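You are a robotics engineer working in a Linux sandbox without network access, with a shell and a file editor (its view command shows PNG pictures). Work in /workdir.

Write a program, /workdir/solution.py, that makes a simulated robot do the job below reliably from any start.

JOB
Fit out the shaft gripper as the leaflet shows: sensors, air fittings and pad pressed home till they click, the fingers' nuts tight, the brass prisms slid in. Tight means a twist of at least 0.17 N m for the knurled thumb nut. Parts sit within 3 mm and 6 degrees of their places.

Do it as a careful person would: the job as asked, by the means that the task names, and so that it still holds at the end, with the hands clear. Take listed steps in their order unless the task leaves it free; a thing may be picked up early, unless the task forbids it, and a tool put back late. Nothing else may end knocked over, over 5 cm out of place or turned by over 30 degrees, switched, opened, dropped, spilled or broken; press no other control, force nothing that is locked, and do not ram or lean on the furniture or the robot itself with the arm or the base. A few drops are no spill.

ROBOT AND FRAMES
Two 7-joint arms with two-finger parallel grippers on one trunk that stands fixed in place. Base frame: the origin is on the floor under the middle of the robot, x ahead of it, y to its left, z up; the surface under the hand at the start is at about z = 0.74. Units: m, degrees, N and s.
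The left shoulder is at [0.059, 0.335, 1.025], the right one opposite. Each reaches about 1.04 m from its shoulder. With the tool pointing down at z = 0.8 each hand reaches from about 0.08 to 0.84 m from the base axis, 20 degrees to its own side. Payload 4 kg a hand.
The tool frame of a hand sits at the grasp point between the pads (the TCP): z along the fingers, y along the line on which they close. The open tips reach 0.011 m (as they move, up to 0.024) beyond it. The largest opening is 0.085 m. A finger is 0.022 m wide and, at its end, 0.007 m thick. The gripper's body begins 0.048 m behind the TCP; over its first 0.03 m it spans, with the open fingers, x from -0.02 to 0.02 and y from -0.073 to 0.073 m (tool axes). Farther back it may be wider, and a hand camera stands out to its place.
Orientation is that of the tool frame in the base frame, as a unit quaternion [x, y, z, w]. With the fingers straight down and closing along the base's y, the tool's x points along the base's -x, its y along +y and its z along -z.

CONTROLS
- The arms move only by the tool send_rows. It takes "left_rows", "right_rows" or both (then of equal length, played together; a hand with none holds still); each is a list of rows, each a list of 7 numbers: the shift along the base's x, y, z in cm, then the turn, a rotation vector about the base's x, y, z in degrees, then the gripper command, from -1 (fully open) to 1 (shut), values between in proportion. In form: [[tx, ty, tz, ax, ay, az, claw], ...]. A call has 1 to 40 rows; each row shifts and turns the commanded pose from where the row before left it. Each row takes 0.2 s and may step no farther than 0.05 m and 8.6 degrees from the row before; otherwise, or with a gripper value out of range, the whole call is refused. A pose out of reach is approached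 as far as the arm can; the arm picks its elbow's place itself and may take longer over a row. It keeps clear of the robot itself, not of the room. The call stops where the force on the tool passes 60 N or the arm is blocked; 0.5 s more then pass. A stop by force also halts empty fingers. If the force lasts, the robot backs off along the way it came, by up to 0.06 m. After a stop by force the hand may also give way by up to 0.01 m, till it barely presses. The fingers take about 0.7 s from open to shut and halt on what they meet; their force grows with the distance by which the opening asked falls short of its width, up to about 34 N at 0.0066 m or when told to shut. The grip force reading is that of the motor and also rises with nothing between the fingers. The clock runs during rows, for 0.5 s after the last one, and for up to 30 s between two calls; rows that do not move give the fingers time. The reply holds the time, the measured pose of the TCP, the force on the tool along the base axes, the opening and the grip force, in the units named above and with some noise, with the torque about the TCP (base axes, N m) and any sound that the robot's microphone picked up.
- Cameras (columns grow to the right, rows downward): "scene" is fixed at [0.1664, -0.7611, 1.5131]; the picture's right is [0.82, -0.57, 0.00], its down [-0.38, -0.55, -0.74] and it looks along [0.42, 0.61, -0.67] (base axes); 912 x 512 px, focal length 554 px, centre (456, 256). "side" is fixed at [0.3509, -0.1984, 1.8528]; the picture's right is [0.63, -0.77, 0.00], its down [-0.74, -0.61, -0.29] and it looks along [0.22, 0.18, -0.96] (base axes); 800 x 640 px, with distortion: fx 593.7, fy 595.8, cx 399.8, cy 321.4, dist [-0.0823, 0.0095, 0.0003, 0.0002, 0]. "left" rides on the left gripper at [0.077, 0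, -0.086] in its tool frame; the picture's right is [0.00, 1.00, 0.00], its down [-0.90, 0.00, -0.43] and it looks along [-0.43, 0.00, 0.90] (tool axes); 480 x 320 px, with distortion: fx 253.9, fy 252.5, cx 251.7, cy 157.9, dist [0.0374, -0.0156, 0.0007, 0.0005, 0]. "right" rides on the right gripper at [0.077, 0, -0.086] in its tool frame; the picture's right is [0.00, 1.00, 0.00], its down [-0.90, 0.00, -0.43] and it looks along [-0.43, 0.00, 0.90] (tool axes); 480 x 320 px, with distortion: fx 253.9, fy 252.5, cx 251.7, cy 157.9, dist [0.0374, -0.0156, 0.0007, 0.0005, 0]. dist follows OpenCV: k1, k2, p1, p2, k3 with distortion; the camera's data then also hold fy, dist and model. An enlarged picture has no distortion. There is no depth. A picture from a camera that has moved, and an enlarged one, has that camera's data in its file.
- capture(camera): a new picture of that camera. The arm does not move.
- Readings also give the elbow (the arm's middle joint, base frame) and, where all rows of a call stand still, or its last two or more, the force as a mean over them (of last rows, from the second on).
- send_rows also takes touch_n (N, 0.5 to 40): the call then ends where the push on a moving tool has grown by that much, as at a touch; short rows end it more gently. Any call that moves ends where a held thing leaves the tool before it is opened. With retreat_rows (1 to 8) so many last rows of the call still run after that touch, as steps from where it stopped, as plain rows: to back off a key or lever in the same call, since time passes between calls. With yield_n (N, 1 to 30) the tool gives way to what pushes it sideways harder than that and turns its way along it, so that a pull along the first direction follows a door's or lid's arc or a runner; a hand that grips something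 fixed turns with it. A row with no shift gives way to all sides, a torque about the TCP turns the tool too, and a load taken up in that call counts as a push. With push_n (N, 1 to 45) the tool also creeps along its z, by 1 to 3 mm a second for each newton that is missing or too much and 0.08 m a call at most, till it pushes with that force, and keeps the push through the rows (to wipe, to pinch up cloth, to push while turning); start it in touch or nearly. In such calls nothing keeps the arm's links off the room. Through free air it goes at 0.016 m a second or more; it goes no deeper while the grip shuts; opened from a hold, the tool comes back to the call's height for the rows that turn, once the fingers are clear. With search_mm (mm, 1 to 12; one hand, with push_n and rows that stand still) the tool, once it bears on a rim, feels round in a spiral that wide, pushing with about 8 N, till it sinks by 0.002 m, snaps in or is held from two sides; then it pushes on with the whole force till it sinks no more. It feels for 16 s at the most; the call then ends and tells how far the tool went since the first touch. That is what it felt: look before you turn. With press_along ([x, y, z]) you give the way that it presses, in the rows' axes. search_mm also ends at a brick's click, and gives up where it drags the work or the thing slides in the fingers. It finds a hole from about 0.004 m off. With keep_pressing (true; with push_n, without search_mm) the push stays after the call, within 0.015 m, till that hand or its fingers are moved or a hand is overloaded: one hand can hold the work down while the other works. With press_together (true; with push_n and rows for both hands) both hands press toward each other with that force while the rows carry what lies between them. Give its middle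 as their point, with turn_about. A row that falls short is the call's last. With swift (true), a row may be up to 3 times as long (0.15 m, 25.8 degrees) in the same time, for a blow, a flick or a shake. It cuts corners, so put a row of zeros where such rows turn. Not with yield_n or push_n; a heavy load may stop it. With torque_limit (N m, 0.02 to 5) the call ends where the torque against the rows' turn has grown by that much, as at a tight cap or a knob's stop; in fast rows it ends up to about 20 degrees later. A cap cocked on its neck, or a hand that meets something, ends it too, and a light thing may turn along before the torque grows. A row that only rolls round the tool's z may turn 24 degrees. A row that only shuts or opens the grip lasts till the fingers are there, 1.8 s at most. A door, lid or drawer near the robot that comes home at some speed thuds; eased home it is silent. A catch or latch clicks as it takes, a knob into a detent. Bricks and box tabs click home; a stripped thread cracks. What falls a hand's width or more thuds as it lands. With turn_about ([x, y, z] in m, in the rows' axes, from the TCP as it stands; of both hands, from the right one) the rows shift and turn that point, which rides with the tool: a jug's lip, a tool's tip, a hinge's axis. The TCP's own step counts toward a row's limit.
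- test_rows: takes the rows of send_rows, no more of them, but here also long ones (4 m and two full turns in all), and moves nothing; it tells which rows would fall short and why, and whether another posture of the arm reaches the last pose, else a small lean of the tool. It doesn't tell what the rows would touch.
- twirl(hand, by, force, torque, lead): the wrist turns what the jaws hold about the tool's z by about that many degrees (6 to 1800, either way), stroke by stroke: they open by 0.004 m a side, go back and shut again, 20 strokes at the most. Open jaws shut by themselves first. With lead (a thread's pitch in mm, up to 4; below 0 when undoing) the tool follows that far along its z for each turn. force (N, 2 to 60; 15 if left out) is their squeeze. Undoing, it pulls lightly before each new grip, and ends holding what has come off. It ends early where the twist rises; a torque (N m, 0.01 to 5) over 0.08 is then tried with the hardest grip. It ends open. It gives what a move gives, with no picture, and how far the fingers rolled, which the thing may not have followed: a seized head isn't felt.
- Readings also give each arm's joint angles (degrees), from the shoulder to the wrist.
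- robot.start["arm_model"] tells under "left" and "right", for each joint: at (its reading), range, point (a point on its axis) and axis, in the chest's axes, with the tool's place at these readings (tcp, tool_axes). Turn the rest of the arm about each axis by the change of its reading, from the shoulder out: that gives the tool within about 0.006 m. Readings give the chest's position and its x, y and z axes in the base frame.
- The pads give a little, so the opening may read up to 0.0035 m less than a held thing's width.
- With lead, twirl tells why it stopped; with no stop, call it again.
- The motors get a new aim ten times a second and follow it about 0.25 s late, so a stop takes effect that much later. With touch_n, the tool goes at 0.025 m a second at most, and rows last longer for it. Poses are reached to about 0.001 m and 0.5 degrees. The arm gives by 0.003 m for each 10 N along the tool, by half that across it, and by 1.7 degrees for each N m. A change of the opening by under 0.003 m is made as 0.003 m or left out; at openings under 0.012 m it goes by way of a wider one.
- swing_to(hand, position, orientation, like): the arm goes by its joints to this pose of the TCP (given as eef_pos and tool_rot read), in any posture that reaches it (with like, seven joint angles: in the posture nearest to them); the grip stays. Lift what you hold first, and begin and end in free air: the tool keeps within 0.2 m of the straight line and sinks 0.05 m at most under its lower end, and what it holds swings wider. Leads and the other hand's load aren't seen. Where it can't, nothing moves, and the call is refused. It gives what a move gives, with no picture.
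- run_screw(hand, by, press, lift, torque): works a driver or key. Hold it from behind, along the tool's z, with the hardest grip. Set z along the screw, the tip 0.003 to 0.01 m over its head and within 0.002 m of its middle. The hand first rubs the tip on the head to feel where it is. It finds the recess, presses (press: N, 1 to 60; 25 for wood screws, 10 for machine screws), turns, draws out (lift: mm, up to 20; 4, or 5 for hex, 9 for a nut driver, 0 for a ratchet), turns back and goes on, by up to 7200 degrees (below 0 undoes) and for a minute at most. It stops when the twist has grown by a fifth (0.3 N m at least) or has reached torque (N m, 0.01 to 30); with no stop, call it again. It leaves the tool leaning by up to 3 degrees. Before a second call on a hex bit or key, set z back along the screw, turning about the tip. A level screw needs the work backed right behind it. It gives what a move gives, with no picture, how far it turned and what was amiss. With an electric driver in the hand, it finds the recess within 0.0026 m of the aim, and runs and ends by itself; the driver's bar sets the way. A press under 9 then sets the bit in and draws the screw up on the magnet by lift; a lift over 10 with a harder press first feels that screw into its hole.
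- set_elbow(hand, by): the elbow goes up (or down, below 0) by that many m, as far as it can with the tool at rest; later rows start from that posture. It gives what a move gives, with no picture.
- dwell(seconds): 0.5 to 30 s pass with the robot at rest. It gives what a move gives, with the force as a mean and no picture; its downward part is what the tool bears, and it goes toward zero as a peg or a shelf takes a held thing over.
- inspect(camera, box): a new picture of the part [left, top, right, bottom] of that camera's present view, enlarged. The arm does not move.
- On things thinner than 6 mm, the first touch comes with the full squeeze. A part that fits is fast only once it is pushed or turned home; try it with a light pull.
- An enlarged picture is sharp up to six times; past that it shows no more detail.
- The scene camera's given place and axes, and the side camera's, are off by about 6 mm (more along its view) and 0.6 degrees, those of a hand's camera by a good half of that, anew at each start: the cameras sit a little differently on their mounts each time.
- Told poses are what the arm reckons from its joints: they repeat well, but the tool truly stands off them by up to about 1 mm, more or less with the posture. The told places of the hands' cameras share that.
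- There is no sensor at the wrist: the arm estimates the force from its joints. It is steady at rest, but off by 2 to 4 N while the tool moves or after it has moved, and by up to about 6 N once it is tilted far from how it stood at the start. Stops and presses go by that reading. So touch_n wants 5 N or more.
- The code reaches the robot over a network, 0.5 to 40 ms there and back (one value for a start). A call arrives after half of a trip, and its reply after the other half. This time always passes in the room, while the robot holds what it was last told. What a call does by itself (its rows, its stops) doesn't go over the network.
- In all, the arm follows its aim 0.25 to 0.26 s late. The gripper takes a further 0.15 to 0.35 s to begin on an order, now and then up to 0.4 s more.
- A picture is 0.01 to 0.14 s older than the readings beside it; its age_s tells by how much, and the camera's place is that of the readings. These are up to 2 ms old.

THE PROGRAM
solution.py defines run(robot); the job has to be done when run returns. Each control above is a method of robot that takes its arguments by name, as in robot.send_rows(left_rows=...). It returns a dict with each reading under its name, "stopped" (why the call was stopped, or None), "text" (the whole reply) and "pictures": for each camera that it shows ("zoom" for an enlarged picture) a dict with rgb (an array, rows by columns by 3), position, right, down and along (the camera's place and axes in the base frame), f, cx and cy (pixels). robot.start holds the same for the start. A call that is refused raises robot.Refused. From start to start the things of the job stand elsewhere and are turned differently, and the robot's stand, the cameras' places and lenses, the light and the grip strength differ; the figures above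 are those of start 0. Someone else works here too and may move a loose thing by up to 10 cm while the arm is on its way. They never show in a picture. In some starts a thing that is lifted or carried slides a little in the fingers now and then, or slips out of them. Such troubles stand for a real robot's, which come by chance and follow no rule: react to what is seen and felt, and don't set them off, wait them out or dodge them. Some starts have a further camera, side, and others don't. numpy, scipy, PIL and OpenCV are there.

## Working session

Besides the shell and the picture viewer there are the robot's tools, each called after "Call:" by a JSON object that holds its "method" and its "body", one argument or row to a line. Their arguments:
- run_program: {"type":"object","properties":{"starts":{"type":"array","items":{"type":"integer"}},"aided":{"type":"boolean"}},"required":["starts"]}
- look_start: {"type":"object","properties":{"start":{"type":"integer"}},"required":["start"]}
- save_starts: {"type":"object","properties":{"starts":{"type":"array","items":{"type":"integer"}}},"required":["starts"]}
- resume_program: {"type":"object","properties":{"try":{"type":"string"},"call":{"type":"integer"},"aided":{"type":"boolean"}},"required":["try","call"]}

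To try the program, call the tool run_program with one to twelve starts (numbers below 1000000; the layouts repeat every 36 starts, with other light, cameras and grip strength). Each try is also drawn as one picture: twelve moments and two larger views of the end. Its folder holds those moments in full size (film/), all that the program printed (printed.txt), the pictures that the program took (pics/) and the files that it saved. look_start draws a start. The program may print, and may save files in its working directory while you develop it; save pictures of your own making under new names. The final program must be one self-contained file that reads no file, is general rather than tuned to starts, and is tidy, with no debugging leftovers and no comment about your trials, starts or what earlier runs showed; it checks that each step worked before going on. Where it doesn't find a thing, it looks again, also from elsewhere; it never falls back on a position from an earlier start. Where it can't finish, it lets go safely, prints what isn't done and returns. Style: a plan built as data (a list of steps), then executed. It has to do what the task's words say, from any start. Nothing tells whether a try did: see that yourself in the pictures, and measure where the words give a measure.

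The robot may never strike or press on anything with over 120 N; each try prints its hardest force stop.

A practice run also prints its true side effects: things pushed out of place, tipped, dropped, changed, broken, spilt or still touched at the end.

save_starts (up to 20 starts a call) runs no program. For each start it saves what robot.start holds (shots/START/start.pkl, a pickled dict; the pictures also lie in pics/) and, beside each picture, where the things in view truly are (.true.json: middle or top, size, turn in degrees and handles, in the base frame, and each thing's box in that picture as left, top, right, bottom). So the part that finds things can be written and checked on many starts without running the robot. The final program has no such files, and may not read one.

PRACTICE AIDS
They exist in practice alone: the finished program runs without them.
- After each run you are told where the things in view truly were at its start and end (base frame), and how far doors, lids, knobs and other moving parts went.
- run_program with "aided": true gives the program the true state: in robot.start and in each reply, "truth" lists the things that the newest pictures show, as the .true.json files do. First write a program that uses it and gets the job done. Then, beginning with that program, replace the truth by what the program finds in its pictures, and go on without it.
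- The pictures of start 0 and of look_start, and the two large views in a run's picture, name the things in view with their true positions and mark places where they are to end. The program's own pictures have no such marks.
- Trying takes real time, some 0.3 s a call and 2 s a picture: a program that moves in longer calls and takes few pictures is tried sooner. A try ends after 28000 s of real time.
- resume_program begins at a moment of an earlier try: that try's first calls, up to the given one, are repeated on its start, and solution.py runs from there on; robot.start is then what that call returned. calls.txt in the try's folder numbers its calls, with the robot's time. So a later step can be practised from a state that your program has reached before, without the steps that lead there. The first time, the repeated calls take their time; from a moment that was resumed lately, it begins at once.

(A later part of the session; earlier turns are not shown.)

```bash
cd /workdir && ls && ls src && wc -l src/* && cat src/i_look.py
```

```text
build.py
dev
pics
runs
shots
solution.py
src
src_013
start0
v
a_geom.py
b_shape.py
c_kit.py
d_fit.py
e_find.py
f_hand.py
g_plan.py
h_bench.py
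i_look.py
j_job.py
   103 src/a_geom.py
   156 src/b_shape.py
   108 src/c_kit.py
   140 src/d_fit.py
   273 src/e_find.py
   239 src/f_hand.py
   110 src/g_plan.py
   260 src/h_bench.py
   307 src/i_look.py
   452 src/j_job.py
  2148 total


# ---------------------------------------------------------------- looking over the bench

PARK = (0.44, 0.52, 1.07, 120)
STATIONS = [(0.37, 0.12, 1.06, 30), (0.67, 0.12, 1.02, 35), (0.67, 0.42, 1.02, 55), (0.42, 0.45, 1.06, 60)]
OTHER_STATIONS = [(0.5, 0.5, 1.04, 230), (0.7, 0.3, 1.0, 250), (0.62, 0.0, 1.02, 170), (0.42, 0.2, 1.02, 280)]


class Workplace:
    """The two hands and what they have seen: the body, the loose parts and all that is in the way."""

    def __init__(self, robot):
        self.hands = [Hand(robot, name) for name in SIDES]
        self.mishaps = (Trouble, robot.Refused)
        self.hand = None        # the one at work
        self.body = self.holder = None
        self.body_for = {}      # the body's pose as each arm reckons it
        self.loose = []
        self.fitted = {}        # for each step, its part's pose in the body's frame
        self.overviews = []     # whole pictures, each with its map of green
        self.first_looks = {}   # for each hand and station, its picture before anything was moved
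        self.explained = []     # all that was ever found in the overviews, as (shape, pose)
        self.bare, self.foreign = bare_and_foreign([], [])

    def standing(self, but=None):
        """All known things, as (shape, pose); but leaves out a loose thing, a step's part or a shape."""
        things = [(BODY, self.body), (HOLDER, self.holder)]
        things += [(step.kind.shape, self.body @ T) for step, T in self.fitted.items() if step is not but]
        things += [(thing.kind.shape, thing.pose) for thing in self.loose if thing is not but]
        return [(shape, T) for shape, T in things if T is not None and shape is not but]

    def room(self, but=None):
        return Room(self.foreign, self.standing(but))

    # -- getting about

    @staticmethod
    def station(hand, place):
        x, y, z, yaw = place
        return pointing_down(x, y * hand.side, z, yaw * hand.side)

    def park(self, hand):
        goal = self.station(hand, PARK)
        if norm((goal - hand.pose)[:3, 3]) > 0.09:
            self.travel(hand, goal)
        if abs(hand.joints[2]) > 45 or hand.joints[1] < 5:
            hand.swing(goal)

    def use(self, hand):
        """Gets the other hand out of this one's way."""
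        if hand is not self.hand:
            self.park(self.hands[hand is self.hands[0]])
            self.hand, self.body = hand, self.body_for.get(hand, self.body)

    def travel(self, hand, goal, load=(), descend=True):
        """Goes up, across and down to a goal, with the hand and the points of its load above all that is known."""
        points = np.vstack([hand_outline(hand.opening), np.reshape(load, (-1, 3))])
        room, start = self.room(), hand.pose
        level = max(max(T[2, 3], TABLE_Z + 0.095 - (points @ T[2, :3]).min()) for T in (start, goal))
        for _ in range(4):
            ends = [hand.eased(raised(T, level - T[2, 3])) for T in (start, goal)]
            lift = 0.012 + max(room.lift_needed(apply(T, points)) for T in hand.path(ends, 0.015)[1])
            if lift < 0.002:
                break
            level += lift
        up, down = ([hand.eased(raised(T, height)) for height in (0.02, 0.05) if T[2, 3] + height < level - 0.01]
                    for T in (start, goal))
        hand.move(*up, *ends, *(down[::-1] + [goal] if descend else []))

    def nearest_hand(self, point):
        return min(self.hands, key=lambda hand: norm(point - hand.shoulder) - 0.06 * (hand is self.hand))

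    def face(self, point, distance, roll):
        """Brings a camera to bear on a point; tells whose it is."""
        hand = self.nearest_hand(point)
        self.use(hand)
        self.travel(hand, hand.viewpoint(point, distance, roll), descend=False)
        hand.set_opening(WIDEST)
        return hand

    # -- the body and the cameras

    @staticmethod
    def body_in_view(view):
        T = spot_body(view)
        turns = [T @ flat(0, 0, 0, half + yaw) for half in (0, 180) for yaw in range(-6, 7, 3)]
        found = recognise(view, BODY, turns, apply(T, BODY.middle), 0.09,
                          sigma=(0.01, 0.01, 0.004, 0.3, 0.3, 4), pixel=2 * MM)
        note("spot", view.n, round(found.score, 2), round(found.in_sight, 2))
        if found.score > SURE and found.in_sight > 0.6:
            return flat(*found.pose[:2, 3], TABLE_Z, yaw_of(found.pose))
        return None

    def find_body(self):
        for place, hand in itertools.product([None] + STATIONS + OTHER_STATIONS, self.hands):
            if place:
                self.use(hand)
                self.travel(hand, self.station(hand, place))
            self.body = self.body_in_view(hand.look())
            if self.body is not None:
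                return
        raise DeadEnd("the gripper's body was not found")

    def calibrate(self, hand):
        """Finds how a camera sits on its hand, and where the body is for that hand, from the jaws and the body."""
        of_body, of_jaws = [], []
        for roll, opening in ((120, 0.06), (30, 0.025)):
            self.travel(hand, hand.viewpoint(apply(self.body, (0, 0, DECK_TOP * MM)), 0.17, roll))
            hand.set_opening(opening)
            of_body.append(hand.look(apply(self.body, BODY.corners), 0.01))
            of_jaws.append(hand.look(np.vstack([apply(hand.pose @ T, JAW.corners) for T in jaw_poses(opening)]), 0.01))
            of_jaws[-1].covers = []
        jaws = [(view, T) for view in of_jaws for T in jaw_poses(view.opening)]

        def error(x):
            return pose(x[:3], x[3:6])

        def body(x):
            return self.body @ pose(x[6:9], x[9:12])

        def jaws_in_camera(x):
            return [inverse(CAMERA_MOUNT @ error(x)) @ T for _, T in jaws]

        def all_in_camera(x):
            return jaws_in_camera(x) + [inverse(v.tool @ CAMERA_MOUNT @ error(x)) @ body(x) for v in of_body]

        sigma = [0.004] * 3 + [0.4] * 3 + [0.01, 0.01, 0.001, 0.05, 0.05, 1.0]
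        sightings = [(view, JAW, ()) for view, _ in jaws]
        guesses = (np.pad(shift, (0, 9)) * MM for shift in itertools.product((-6, -3, 0, 3, 6), (-4, 0, 4), (-6, 0, 6)))
        x, _ = max((fit_edges(sightings, jaws_in_camera, sigma, (5, 3, 2, 1), guess) for guess in guesses),
                   key=lambda fit: support_of(fit[1]))
        sightings += [(view, BODY, ()) for view in of_body]
        x, matches = fit_edges(sightings, all_in_camera, sigma, (8, 5, 3, 2, 1, 0.6, 0.5), x)
        note("CAL", hand.name, np.round(x * np.tile([1000] * 3 + [1] * 3, 2), 2), [round(m.support(), 2) for m in matches])
        if support_of(matches) < LIKELY:
            raise Trouble(f"the {hand.name} camera could not be set against the jaws and the body")
        hand.mount_error = error(x)
        self.body = self.body_for[hand] = flat(*body(x)[:3, 3], yaw_of(body(x)))

    def follow_body(self, views, reach, covers=()):
        """Brings the body's pose up to date, if it shows within reach (mm) of where it was."""
        sigma = (0.6 * reach * MM, 0.6 * reach * MM, 1e-5, 1e-3, 1e-3, (reach / 5) ** 2)
        reaches = [r for r in (12, 8, 5, 3, 2, 1.5, 1, 0.6, 0.4) if r <= reach]
        found = refine(views, BODY, self.body, sigma, reaches, self.standing(but=BODY) + list(covers))
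        note("body", views[0].n, round(found.score, 2), delta(self.body, found.pose)[[0, 1, 5]])
        if found.score > PASSABLE:
            self.body_for = {hand: found.pose @ inverse(self.body) @ T for hand, T in self.body_for.items()}
            self.body = found.pose
        return found.score > PASSABLE

    def refind_body(self):
        """Looks for the body round where it was, in case it has been pushed."""
        for roll in (60, -60, 120):
            middle = apply(self.body, BODY.middle)
            hand = self.face(middle, 0.2, roll)
            turns = [self.body @ flat(0, 0, 0, yaw) for yaw in range(-30, 31, 3)]
            found = recognise(hand.look(), BODY, turns, middle, 0.11, pixel=2 * MM)
            note("refind", round(found.score, 2), delta(self.body, found.pose))
            if found.score > LIKELY:
                moved = flat(*found.pose[:2, 3], self.body[2, 3], yaw_of(found.pose)) @ inverse(self.body)
                self.body, self.body_for = moved @ self.body, {h: moved @ T for h, T in self.body_for.items()}
                return
        raise Trouble("the gripper's body is no longer to be seen")

    # -- the loose parts

    def enter(self, thing):
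        self.loose = [other for other in self.loose if norm(thing.middle - other.middle) > 0.012] + [thing]
        self.explained.append((thing.kind.shape, thing.pose))

    def overview(self, hand):
        """A whole picture, from which the places of things that were seen from farther off are bettered."""
        view = hand.look()
        self.overviews.append((view, np.float32(colour_maps(view)["green"])))
        for thing in self.loose:
            distance = norm(thing.middle - view.eye)
            if distance < 0.9 * thing.seen_from:
                found = refine([view], thing.kind.shape, thing.pose, ON_BENCH, (6, 4, 3, 2), self.standing(but=thing))
                if found.score > SURE and found.in_sight > 0.9:
                    note("   better", thing.kind.name, round(found.score, 2), wdelta(thing.pose, found.pose)[[0, 1, 5]])
                    thing.pose, thing.seen_from = found.pose, distance
        return view

    def sightings(self, view, shape, attitudes, mask, patch):
        """The things of a shape that rest on the bench at the patches of a mask, each from a closer look."""
        sure = SURE - 0.07 * (shape is NUT)     # a knurled outline never fits as well as a smooth one
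        for place in blobs(view, mask, np.mean([apply(T, shape.middle)[2] for T in attitudes]), patch, 30 * patch):
            x, y, _ = apply(inverse(self.body), place)
            if abs(x) < 0.45 and abs(y) < 0.65:
                covers = self.standing(but=shape if shape is HOLDER else None)
                closer = self.hand.look(place, 2 * shape.radius)
                found = recognise(closer, shape, attitudes, place, shape.radius, covers)
                note("  ", closer.n, np.round(apply(found.pose, shape.middle), 3), round(tilt_of(found.pose)), round(found.score, 2))
                has_room = shape is HOLDER or sunk(shape, found.pose, covers) < 0.002
                if found.score > sure and found.in_sight > 0.6 and has_room:
                    self.explained.append((shape, found.pose))
                    yield found

    def scan(self, view, kind, rests, new=False):
        """Enters the parts of a kind that rest on the bench in a picture; tells whether there were any."""
        mask = (colour_maps(view)[kind.colour] > 0.5) & (unexplained(view, self.standing(), 56) | new)
        attitudes = [T for rest in rests
                     for T in all_round(rest, 360 if kind.round and abs(rest[2, 2]) > 0.99 else 7.5)]
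        known = list(self.loose)
        for found in self.sightings(view, kind.shape, attitudes, mask, kind.patch):
            self.enter(Thing(kind, found.pose, found.score, norm(found.pose[:3, 3] - view.eye)))
        return self.loose != known

    def find_holder(self, view):
        """Enters the wooden holder and the sensors that stand in it."""
        mask = (colour_maps(view)["wood"] > 0.5) & unexplained(view, self.standing(but=HOLDER), 70)
        turns = all_round(flat(0, 0, TABLE_Z), 6)[:30]
        for holder in itertools.islice(self.sightings(view, HOLDER, turns, mask, 1.5e-3), 1):
            self.holder = holder.pose
            for T in (self.holder @ on_body(x, 0, 8) for x in (-28, 28)):
                closer = self.hand.look(apply(T, SENSOR.corners), 0.01)
                found = refine([closer], SENSOR, T, ON_BENCH, (3, 2, 1, 0.6), [(HOLDER, self.holder)])
                note("HOLE", closer.n, round(found.score, 2), round(found.in_sight, 2), wdelta(T, found.pose)[:3])
                if found.score > LIKELY and found.in_sight > 0.4:
                    self.enter(Thing(SENSORS, found.pose, found.score))

    def map_bench(self):
        self.bare, self.foreign = bare_and_foreign(self.overviews, self.explained + self.standing())
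        for view, _ in self.overviews:
            view.lighten()

    def look_from(self, hand, place):
        self.use(hand)
        self.travel(hand, self.station(hand, place))
        hand.set_opening(WIDEST, wait=hand.opening < WIDEST - 0.002)
        return self.overview(hand)

    def survey(self):
        for hand in self.hands:
            hand.swing(self.station(hand, (0.42, 0.22, 1.08, 30)))
        self.find_body()
        for hand in self.hands:
            self.use(hand)
            self.calibrate(hand)
            self.explained.append((BODY, self.body))
            for place in STATIONS:
                view = self.first_looks[hand, place] = self.look_from(hand, place)
                if sum(thing.kind is SENSORS for thing in self.loose) < 2:
                    self.find_holder(view)
                for kind in (k for k in KINDS if k is not SENSORS):
                    self.scan(view, kind, rests_of(kind)[:1])
        self.map_bench()
        return True

    def study(self, view, kind, new):
        """Looks from three sides at what is new in a picture, for a part that lies on or against something."""
        shape, room = kind.shape, self.room()
        coloured = cv2.dilate(np.uint8(new & (colour_maps(view)[kind.colour] > 0.4)), np.ones((7, 7))) > 0
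        for spot in blobs(view, new & coloured, TABLE_Z + 0.04, kind.patch, 0.01)[:3]:
            on_ray = np.vstack([view.on_level(view.project(spot), TABLE_Z + z * MM) for z in (100, 70, 40, 15)])
            places = [p for p in on_ray if room.lift_needed(p[None]) > -0.03 and not room.blocks(p[None] + 0.012 * UP)]
            if places:
                views = [self.face(np.mean(places, axis=0), 0.1, roll).look(places, 1.3 * shape.radius + 0.01)
                         for roll in (130, 15, -100)]
                found = locate(views, kind, places, self.standing())
                note("STUDY", views[0].n, len(places), np.round(apply(found.pose, shape.middle), 3), round(tilt_of(found.pose)), round(found.score, 2), round(found.in_sight, 2))
                keep("study", views[0].n, kind.name, places, state(self))
                if found.score > LIKELY and found.in_sight > 0.4:
                    self.enter(Thing(kind, found.pose, found.score))
                    return True
        return False

    def lookouts(self, kind, near):
        """Whole pictures, those of the place where a part went missing first, each with what is new in it."""
        def round_about(*ways):
            for distance, roll in ways:
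                yield self.overview(self.face(np.r_[near[:2], TABLE_Z], distance, roll)), False

        def from_stations(stations, disregarded):
            for hand, place in sorted(itertools.product(self.hands, stations),
                                      key=lambda s: norm((self.station(*s) @ CAMERA_MOUNT)[:2, 3] - near[:2])):
                view, earlier = self.look_from(hand, place), self.first_looks.get((hand, place))
                parts = [(shape, T) for shape, T in self.standing() if any(shape is k.shape for k in disregarded)]
                yield view, earlier is not None and changed(view, earlier, parts)

        return itertools.chain(round_about((0.2, 60)), from_stations(STATIONS, KINDS),
                               round_about((0.24, -60), (0.28, 125), (0.28, 0)), from_stations(STATIONS, [kind]),
                               from_stations(OTHER_STATIONS, KINDS))

    def search(self, kind, near):
        """Looks for one more part of a kind; tells whether one turned up."""
        for thing in (t for t in self.loose if not t.fallen):
            thing.seen_from = np.inf
        turned_up = False
        for view, new in self.lookouts(kind, near):
            self.find_holder(view)
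            turned_up = self.scan(view, kind, rests_of(kind), new) or self.study(view, kind, new)
            if turned_up:
                break
        self.map_bench()
        return turned_up

    def clear_spot(self, thing, room):
        """A place on the bare bench, with much room round it, that both hands reach."""
        grid = coarse_grid()[..., :2]
        bench = cv2.morphologyEx(np.uint8(self.bare), cv2.MORPH_CLOSE, np.ones((25, 25)))
        clearance = depth_inside(bench & (room.heights[2::COARSE, 2::COARSE] == 0)) * COARSE * MM
        nearer, farther = np.sort([np.linalg.norm(grid - hand.shoulder[:2], axis=-1) for hand in self.hands], axis=0)
        merit = (np.minimum(clearance, 0.08) - 0.3 * np.maximum(farther - 0.62, 0) - 0.3 * np.maximum(0.45 - nearer, 0)
                 - 0.01 * np.linalg.norm(grid - thing.middle[:2], axis=-1))
        return grid[np.unravel_index(merit.argmax(), merit.shape)]
```

```bash
cd /workdir && cat src/j_job.py
```

```text
# ---------------------------------------------------------------- carrying out the steps

ATTEMPTS = 12
DETOUR = 14.0
PUSH = {"press": 30.0, "set": 12.0, "screw": 8.0, "slide": 12.0}
AIMS = [(0, 0), (0, 0), (1, 0), (-1, 0), (0, 1), (0, -1)]
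HOME = 2 * MM
NUT_WIDTH, THREAD, PITCH, TIGHT = 24.6 * MM, 6 * MM, 1 * MM, 0.17
READINGS = 18   # of the twist, to be averaged


@dataclass
class Load:
    """A part between the jaws."""
    hand: Hand
    kind: Kind
    grasp: Grasp
    in_tool: np.ndarray

    @property
    def pose(self):
        return self.hand.pose @ self.in_tool

    @property
    def outline(self):
        return apply(self.in_tool, self.kind.shape.samples[:, :3])

    def tool_for(self, T, height=0.0):
        return raised(T @ inverse(self.in_tool), height)


class Fitter(Workplace):
    def __init__(self, robot):
        super().__init__(robot)
        self.leads = []     # where parts went missing, as (kind, place)

    def persist(self, work, *arguments):
        """Repeats a piece of work until it tells that it is done, getting clear after each mishap."""
        for _ in range(ATTEMPTS):
            try:
                if work(*arguments):
                    return True
            except self.mishaps as trouble:
                note("TROUBLE", trouble)
                print(f"Trouble: {trouble}.")
                with suppress(*self.mishaps):
                    self.withdraw()
                if isinstance(trouble, DeadEnd):
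                    break
        return False

    def advance(self, step):
        """Makes the next move toward a step; tells whether the step is then seen to be done."""
        note("STEP", step)
        if step not in self.fitted:
            move = self.choose(step)
            stuck = [t for t in self.at_hand(step.kind)[0]
                     if not move or (t.fallen and move.to_seat and not move.thing.fallen)]
            if any(self.drag_clear(thing) for thing in stuck):
                return False
            if not move:
                raise DeadEnd(f"no {step.kind.name} is to be had")
            self.bring(move, step)
        if step in self.fitted and step.action == "screw":
            self.tighten(step)
        return step in self.fitted

    def review(self):
        """Takes a last look from two sides, and strikes off any part that should show in its place and does not."""
        middle, corners = apply(self.body, (0, 0, DECK_TOP * MM)), apply(self.body, BODY.corners)
        views = [self.face(middle, 0.2, roll).look(corners, 0.03) for roll in (0, 110)]
        self.follow_body(views, 3)
        for step, T in list(self.fitted.items()):
            found = refine(views, step.kind.shape, self.body @ T, ON_SEAT, (2, 1, 0.6), self.standing(but=step))
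            note("review", PLAN.index(step), round(found.score, 2), round(found.in_sight, 2), wdelta(self.body @ step.seat, found.pose)[:3])
            if found.in_sight > 0.3 and found.score < FAINT:
                del self.fitted[step]
        return True

    def stand_clear(self):
        for hand in sorted(self.hands, key=lambda hand: hand is not self.hand):
            self.park(hand)
            hand.set_opening(WIDEST)
        return True

    def lost(self, kind, place, how):
        self.leads.append((kind, place))
        return Trouble(f"the {kind.name} {how}")

    def withdraw(self):
        """Lets go of whatever a hand holds, after setting it down, and lifts the hand clear."""
        for hand in self.hands:
            if hand.holds:
                hand.feel(raised(hand.pose, TABLE_Z + 0.02 - hand.pose[2, 3]))
                hand.set_opening(hand.opening + RELEASE_GAP)
            if hand.pose[2, 3] < 0.92:
                hand.move(*(hand.eased(backed(hand.pose, height)) for height in (0.02, 0.05)))

    # -- choosing

    def at_hand(self, kind):
        """The loose parts of a kind, the surest first, and how many more are needed."""
        wanted = sum(step.kind is kind and step not in self.fitted for step in PLAN)
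        things = sorted((t for t in self.loose if t.kind is kind), key=lambda t: -t.score)[:wanted]
        return things, wanted - len(things)

    def choose(self, step):
        """The next move toward a step, if there is one: a part to its seat, or else to a better place or attitude."""
        while self.leads:
            kind, place = self.leads.pop()
            if self.at_hand(kind)[1]:
                self.search(kind, place)
        seats = [self.body @ step.seat @ turn for turn in step.kind.alike]
        while True:
            things, missing = self.at_hand(step.kind)
            for group in ([t for t in things if t.fallen], things):
                move = Transfer(np.inf)
                for thing in (t for t in group if t.upright):
                    move = plan_transfer(self.hands, thing, seats, self.room(but=thing), best=move)
                for thing in group if move.cost > 2 * DETOUR else ():
                    move = self.plan_aside(thing, self.room(but=thing), seats, move)
                move = (self.make_way(step, move.thing) or move) if move.hand else self.uncover(group)
                if move:
                    return move
            if not missing or not self.search(step.kind, self.body[:3, 3]):
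                return None

    def plan_aside(self, thing, room, seats=None, best=Transfer(np.inf)):
        """The easiest way to stand a thing on a clear spot, turned to suit the seats, or at least to lay it there."""
        kind, spot = thing.kind, flat(*self.clear_spot(thing, room), 0)
        for rank, rest in enumerate(rests_of(kind)[:1 if thing.upright else None]):
            goals = spot @ np.array(all_round(rest, 30))
            onward = np.full(len(goals), DETOUR)
            if rank:
                onward += 100 + 10 * rank + 2 * max(tilt_of(rest) - 90, 0) + 25 * goals[:, 0, 2]
            elif seats:
                ahead = [plan_transfer(self.hands, Thing(kind, T), seats, room).cost
                         for T in goals[:1 if kind.round else None]]
                onward += np.minimum(ahead, np.inf if thing.upright else 40)
            if onward.min() < best.cost:
                best = plan_transfer(self.hands, thing, goals, room, onward, best)
        return best

    def uncover(self, things):
        """A move that takes a neighbour away from parts that cannot be got at."""
        for thing in things:
            for other in sorted(self.loose, key=lambda t: norm(t.middle - thing.middle))[1:]:
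                if norm(other.middle - thing.middle) < thing.kind.shape.radius + other.kind.shape.radius + 0.02:
                    move = self.plan_aside(other, self.room(but=other))
                    if move.hand:
                        note("UNCOVER", other.kind.name)
                        return move
        return None

    def make_way(self, step, chosen):
        """A move that gets a loose part away from the body if the step's part would shut it in."""
        near = [t for t in self.loose if t is not chosen and norm(t.middle - (self.body @ step.seat)[:3, 3]) < 0.2]
        fixed = [(BODY, self.body)] + [(s.kind.shape, self.body @ s.seat) for s in (*self.fitted, step)]
        before, after = Room(self.foreign, fixed[:-1]), Room(self.foreign, fixed)
        for thing in near:
            if self.plan_aside(thing, after).cost > self.plan_aside(thing, before).cost + 20:
                move = self.plan_aside(thing, self.room(but=thing))
                if move.hand:
                    note("MAKE WAY", thing.kind.name)
                    return move
        return None

    # -- taking and putting down

    def bring(self, move, step):
        in_body = inverse(self.body) @ move.goal
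        load = self.take(move)
        try:
            if not move.to_seat:
                return self.set_down(load, move.goal)
            clicked = self.insert(load, step, in_body)
        except self.mishaps as trouble:
            if load.hand.holds:
                note("GIVE UP", trouble)
                move.hand.shunned.append(move.goal @ move.grasp.tool)
                self.set_down(load, move.start)
                self.refind_body()
                raise
            if not move.to_seat or norm((load.pose - move.goal)[:2, 3]) > 0.02:
                raise self.lost(load.kind, load.pose[:3, 3], "slipped out of the jaws") from trouble
            note("TROUBLE slipped over the seat")
            print(f"Trouble: the {load.kind.name} slipped out of the jaws, perhaps onto its seat.")
            clicked = False
        self.release(load)
        self.confirm(step, clicked)

    def take(self, move):
        hand, thing, grasp, shape = move.hand, move.thing, move.grasp, move.thing.kind.shape
        note("take", hand.name, "cost", round(move.cost), "lean", round(180 - tilt_of(move.start @ grasp.tool)), round(180 - tilt_of(move.goal @ grasp.tool)), grasp.grip.across, grasp.grip.at, grasp.grip.aside, thing.middle, "seat" if move.to_seat else move.goal[:3, 3])
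        self.use(hand)
        hand.set_opening(grasp.width + grasp.gap, wait=False)
        hand.shunned.append(move.start @ grasp.tool)
        self.travel(hand, hand.eased(backed(move.start @ grasp.tool, LOOK_HEIGHT)))
        view, covers = hand.look(apply(move.start, shape.corners), 0.01), self.standing(but=thing)
        nearby = recognise(view, shape, [move.start], thing.middle, 0.008, covers)
        found = best_of(refine([view], shape, T, ON_BENCH, CLOSING_IN, covers) for T in (move.start, nearby.pose))
        note("pre", view.n, round(found.score, 2), wdelta(move.start, found.pose))
        if found.score < FAINT:
            self.loose.remove(thing)
            raise self.lost(thing.kind, thing.middle, "is no longer where it was")
        thing.pose = found.pose
        tool = found.pose @ grasp.tool
        hand.move(hand.eased(backed(tool, LOOK_HEIGHT - 0.01)))
        short = hand.feel(hand.eased(backed(tool, 0.02)), tool)
        if short > 0.002:
            raise Trouble("the jaws met something on the way down")
        hand.set_opening(0)
        self.loose.remove(thing)
        if abs(hand.opening - grasp.width) > 0.003:
            hand.set_opening(max(hand.opening, grasp.width) + grasp.gap)
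            raise self.lost(thing.kind, thing.middle, "is not between the jaws")
        hand.shunned.pop()
        off = inverse(hand.pose) @ tool
        centred = pose(off[:3, 3] * (1, 0, 1), turn_between(np.eye(4), off) * (0, 1, 0))
        load = Load(hand, thing.kind, grasp, centred @ inverse(grasp.tool))
        self.watch(load, [0])
        return load

    def watch(self, load, slides=range(-4, 13, 2)):
        """Looks how the part sits in the jaws now; slides (mm) are how far down it may have gone."""
        hand, shape, covers = load.hand, load.kind.shape, self.standing()
        if not hand.holds:
            raise Trouble(f"the {load.kind.name} is not in the jaws")
        view = hand.look(apply(load.pose, shape.corners), 0.008)
        fits = {slide: refine([view], shape, raised(load.pose, -slide * MM),
                              (3e-4, 2e-4, 1e-3 if slide else 2e-4, 0.1, 0.2, 0.1), (0.8, 0.5, 0.4), covers, hand.pose)
                for slide in slides}
        found = fits[max(fits, key=lambda slide: fits[slide].score - 0.05 * bool(slide))]
        swung = refine([view], shape, found.pose, (0.002, 2e-4, 0.002, 0.1, 3, 0.1), CLOSING_IN, covers, hand.pose)
        note("watch", view.n, round(found.score, 2), wdelta(load.pose, found.pose)[:3], round(swung.score, 2), hand.opening)
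        keep("held", view.n, load.kind.name, load.in_tool)
        found = swung if swung.score > found.score + 0.15 else found
        if found.score > PASSABLE:
            load.in_tool = inverse(hand.pose) @ found.pose

    def release(self, load):
        hand = load.hand
        hand.set_opening(load.grasp.width + RELEASE_GAP)
        hand.move(*(hand.eased(backed(hand.pose, height)) for height in (0.015, 0.035)))

    def set_down(self, load, goal):
        hand = load.hand
        self.travel(hand, hand.eased(load.tool_for(goal, 0.03)), load.outline)
        self.watch(load)
        hand.move(hand.eased(load.tool_for(goal, 0.02)))
        hand.feel(load.tool_for(goal, -0.002), touch=5)
        note("down", wdelta(goal, load.pose))
        self.enter(Thing(load.kind, goal))
        self.release(load)

    def drag_clear(self, thing):
        """Draws a part that cannot be gripped into the open, with the shut jaws on it; tells whether it could."""
        drag = plan_drag(self.hands, thing, self.room(but=thing))
        if drag:
            hand, tool, way = drag
            note("DRAG", thing.kind.name, hand.name, thing.middle, round(tilt_of(thing.pose)), thing.pose[:2, 2], "by", way[:2], "lean", round(180 - tilt_of(tool)))
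            self.use(hand)
            hand.shunned.append(tool)
            hand.set_opening(0)
            self.travel(hand, hand.eased(raised(tool, 0.02)))
            self.loose.remove(thing)
            self.leads.append((thing.kind, thing.middle + way))
            if MM < hand.feel(raised(tool, -0.006)) < 0.012:
                bearing = raised(hand.pose, -0.002)
                hand.feel(bearing, hand.eased(shifted(bearing, way)), touch=18)
            note("dragged", wdelta(tool, hand.pose)[:3], hand.force)
            hand.move(hand.eased(raised(hand.pose, 0.03)))
        return bool(drag)

    # -- seating

    def insert(self, load, step, in_body):
        """Brings the held part over its seat and down as far as it goes; tells whether it clicked."""
        hand, lead_in = load.hand, load.kind.lead_in * MM
        end = THREAD if step.action == "screw" else load.grasp.let_go
        # A prism's back is not chamfered, so it keeps off the finger, the more so where it hides it from the camera.
        stand_off = np.array([0.45 * (1 + load.in_tool[0, 0]) if load.kind is PRISMS else 0.0, 0.0])

        def seat():
            return self.body @ self.play(step) @ in_body

        def sight(margin, reach):
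            self.watch(load)
            view, covers = hand.look(seat()[:3, 3], margin), [(load.kind.shape, load.pose)]
            seen = self.follow_body([view], reach, covers)
            self.follow_finger(view, step, covers)
            return seen

        self.travel(hand, load.tool_for(seat(), lead_in + 0.02), load.outline, descend=False)
        if not sight(0.09, 5) and not self.follow_body([hand.look()], 12, [(load.kind.shape, load.pose)]):
            raise Trouble("the body is no longer where it was")
        hand.move(hand.eased(load.tool_for(seat(), lead_in + 0.015)), load.tool_for(seat(), lead_in + 0.005))
        for aim in AIMS:
            sight(0.055, 1.5)
            target = shifted(seat(), (self.body @ step.seat)[:3, :2] @ (stand_off + aim) * MM)
            hand.settle_at(load.tool_for(target, lead_in + 0.002))
            free, clicks = hand.force, hand.clicks
            note("miss", wdelta(target, load.pose), free)
            if hand.feel(load.tool_for(target, end - 0.004)) > 0.005 or step.action == "press":
                hand.press(PUSH[step.action], load.tool_for(target, end - 0.005)[2, 3], free)
            note("at", wdelta(target, load.pose), hand.force)
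            if step.action == "press" and hand.clicks > clicks:
                return True
            if step.action == "press" or (load.pose - target)[2, 3] > end + HOME:
                self.watch(load, range(-20, 13, 2))
            if (load.pose - target)[2, 3] < (lead_in - 0.004 if step.action == "press" else end + HOME):
                return False
            hand.move(raised(hand.pose, 0.004), load.tool_for(target, lead_in + 0.005))
        raise Trouble(f"the {load.kind.name} does not go in")

    def finger_under(self, step):
        return next((s for s in self.fitted if np.allclose(s.seat @ PRISM_IN_FINGER, step.seat)), None)

    def play(self, step):
        """How far the finger that takes a step's part stands off its own seat."""
        finger = self.finger_under(step)
        return self.fitted[finger] @ inverse(finger.seat) if finger else np.eye(4)

    def follow_finger(self, view, step, covers):
        finger = self.finger_under(step)
        if finger:
            found = refine([view], FINGER, self.body @ finger.seat, (5e-4, 5e-4, 1e-5, 1e-3, 1e-3, 1), CLOSING_IN,
                           self.standing(but=finger) + covers)
            note("finger", round(found.support, 2), delta(self.body @ step.seat, found.pose @ PRISM_IN_FINGER)[[0, 1, 5]])
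            if found.support > LIKELY:
                self.fitted[finger] = inverse(self.body) @ found.pose

    def inspect(self, step, heights=(0, 4, 8, 12)):
        """Where a step's part is, if it is seen over its seat, from where the hand is or else from elsewhere."""
        shape = step.kind.shape
        enough = SURE if shape is FINGER else LIKELY    # a bare slide looks much like a finger's foot
        for roll in (None, 60, -60):
            seat = self.body @ self.play(step) @ step.seat
            if roll is not None:
                self.follow_body([self.face(apply(seat, shape.middle), 0.1, roll).look()], 12)
            view, covers = self.hand.look(apply(seat, shape.corners), 0.015), self.standing(but=step)
            found = best_of(refine([view], shape, raised(seat, height * MM), ON_SEAT, CLOSING_IN, covers)
                            for height in heights)
            note("check", view.n, round(found.score, 2), delta(seat, found.pose))
            if found.score > enough:
                return found.pose, (found.pose - seat)[2, 3]
        self.fitted.pop(step, None)
        raise self.lost(step.kind, seat[:3, 3], "is not on its seat")

    def confirm(self, step, clicked):
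        """Makes sure that a part that was let go is home, and pushes it there if it is not."""
        end = THREAD * (step.action == "screw")
        seen, height = self.inspect(step)
        if (step.action == "press" and not clicked) or (step.action == "slide" and height > HOME):
            clicked = self.push_home(step, seen) and step.action == "press"
            seen, height = self.inspect(step)
        if height > end + 1.5 * HOME and not clicked:
            self.enter(Thing(step.kind, seen))
            raise Trouble(f"the {step.kind.name} stands {height / MM:.0f} mm above its seat")
        self.fitted[step] = raised(inverse(self.body) @ seen, end - height)

    def push_home(self, step, seen):
        """Presses on top of a part with the shut jaws; tells whether it clicked."""
        hand = self.hand
        touching = tips_on(hand.pose, apply(seen, step.kind.shape.corners[:, 2].max() * UP))
        hand.move(hand.eased(raised(touching, 0.01)))
        hand.set_opening(0)
        free, clicks = hand.force, hand.clicks
        deepest = raised(touching, (self.body @ step.seat - seen)[2, 3] - 0.004)
        hand.feel(hand.eased(touching), deepest)
        hand.press(1.2 * PUSH[step.action], deepest[2, 3], free)
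        note("pushed", wdelta(deepest, hand.pose))
        hand.move(hand.eased(raised(touching, 0.03)))
        hand.set_opening(0.045)
        return hand.clicks > clicks

    # -- the nuts

    def tighten(self, step):
        """Runs a nut down its stud and turns on, till the twist is felt and the nut is seen to be down."""
        hand, stroke = plan_stroke(self.hands, self.body @ step.seat, self.room(but=step))
        if not hand:
            raise Trouble("no hand can turn the nut")
        stroke, middle = inverse(self.body) @ stroke, len(stroke) // 2
        height = (self.fitted[step] - step.seat)[2, 3]
        self.use(hand)
        hand.set_opening(NUT_WIDTH + PICK_GAP, wait=False)
        self.travel(hand, hand.eased(raised(self.body @ stroke[middle], 0.03)))
        self.follow_body([hand.look((self.body @ step.seat)[:3, 3], 0.07)], 3)
        stroke = self.body @ stroke
        note("stroke", hand.name, len(stroke), round(180 - tilt_of(stroke[0])))
        hand.move(hand.eased(raised(stroke[middle], height + 0.012)), *(raised(T, height) for T in stroke[middle::-1]))
        twist = self.turn_nut(hand, stroke, height)
        hand.set_opening(NUT_WIDTH + RELEASE_GAP)
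        hand.move(*stroke[:middle + 1], *(hand.eased(raised(stroke[middle], up)) for up in (0.015, 0.035)))
        _, height = self.inspect(step, (0, 3, 6))
        self.fitted[step] = raised(step.seat, np.clip(height, 0, THREAD))
        if height > HOME or twist < TIGHT:
            raise Trouble("the nut is not tight")
        print(f"Screwed a nut {step.place} with a twist of {twist:.2f} N m.")

    def turn_nut(self, hand, stroke, height):
        """Turns a nut briskly down from a height, then slowly on until it resists; tells the twist that it took."""
        lead, twists = PITCH * norm(turn_between(stroke[0], stroke[-1])) / 360, []
        while len(twists) < READINGS or (len(twists) < 3 * READINGS and np.mean(twists[-READINGS:]) < TIGHT):
            hand.set_opening(0)
            if abs(hand.opening - NUT_WIDTH) > 0.003:
                return 0.0
            if height > -0.1 * MM:
                self.brisk_stroke(hand, stroke, lead)
                height -= lead
            else:
                twists += list(self.slow_stroke(hand, stroke) - self.slow_stroke(hand, stroke))
        note("twists", np.mean(np.reshape(twists, (-1, len(stroke) - 1)), axis=1))
        return np.mean(twists[-READINGS:])

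    @staticmethod
    def brisk_stroke(hand, stroke, lead):
        """Turns the hand through a stroke, bearing down lightly, opens it and goes back, ending lower by lead."""
        forth = [stroke[0], *(raised(T, -0.0015) for T in stroke[1:])]
        hand.play(steps_along(forth))
        hand.set_opening(NUT_WIDTH + RELEASE_GAP)
        hand.play(steps_along([forth[-1], *(raised(T, -lead) for T in stroke[-2::-1])]))

    @staticmethod
    def slow_stroke(hand, stroke):
        """Turns the hand through a stroke, opens it and goes back.

        Tells the torques against the turn on the way, each the mean of the reading and of what the arm's give shows.
        """
        torques = []
        for here, there in zip(stroke, stroke[1:]):
            hand.play(steps_along([here, there], turn_pace=1.3))
            torques.append((hand.torque[2] + turn_between(there, hand.pose)[2] / GIVE) / 2)
        hand.set_opening(NUT_WIDTH + RELEASE_GAP)
        hand.play(steps_along(stroke[::-1]))
        return np.array(torques)


def run(robot):
    fitter, done = Fitter(robot), []
    if fitter.persist(fitter.survey):
        done = list(itertools.takewhile(lambda step: fitter.persist(fitter.advance, step), PLAN))
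        fitter.persist(fitter.review)
    fitter.persist(fitter.stand_clear)
    undone = [step for step in PLAN if step not in done or step not in fitter.fitted]
    for step in undone:
        print(f"Not done: {step}.")
    if not undone:
        print("The shaft gripper is fitted out.")
```

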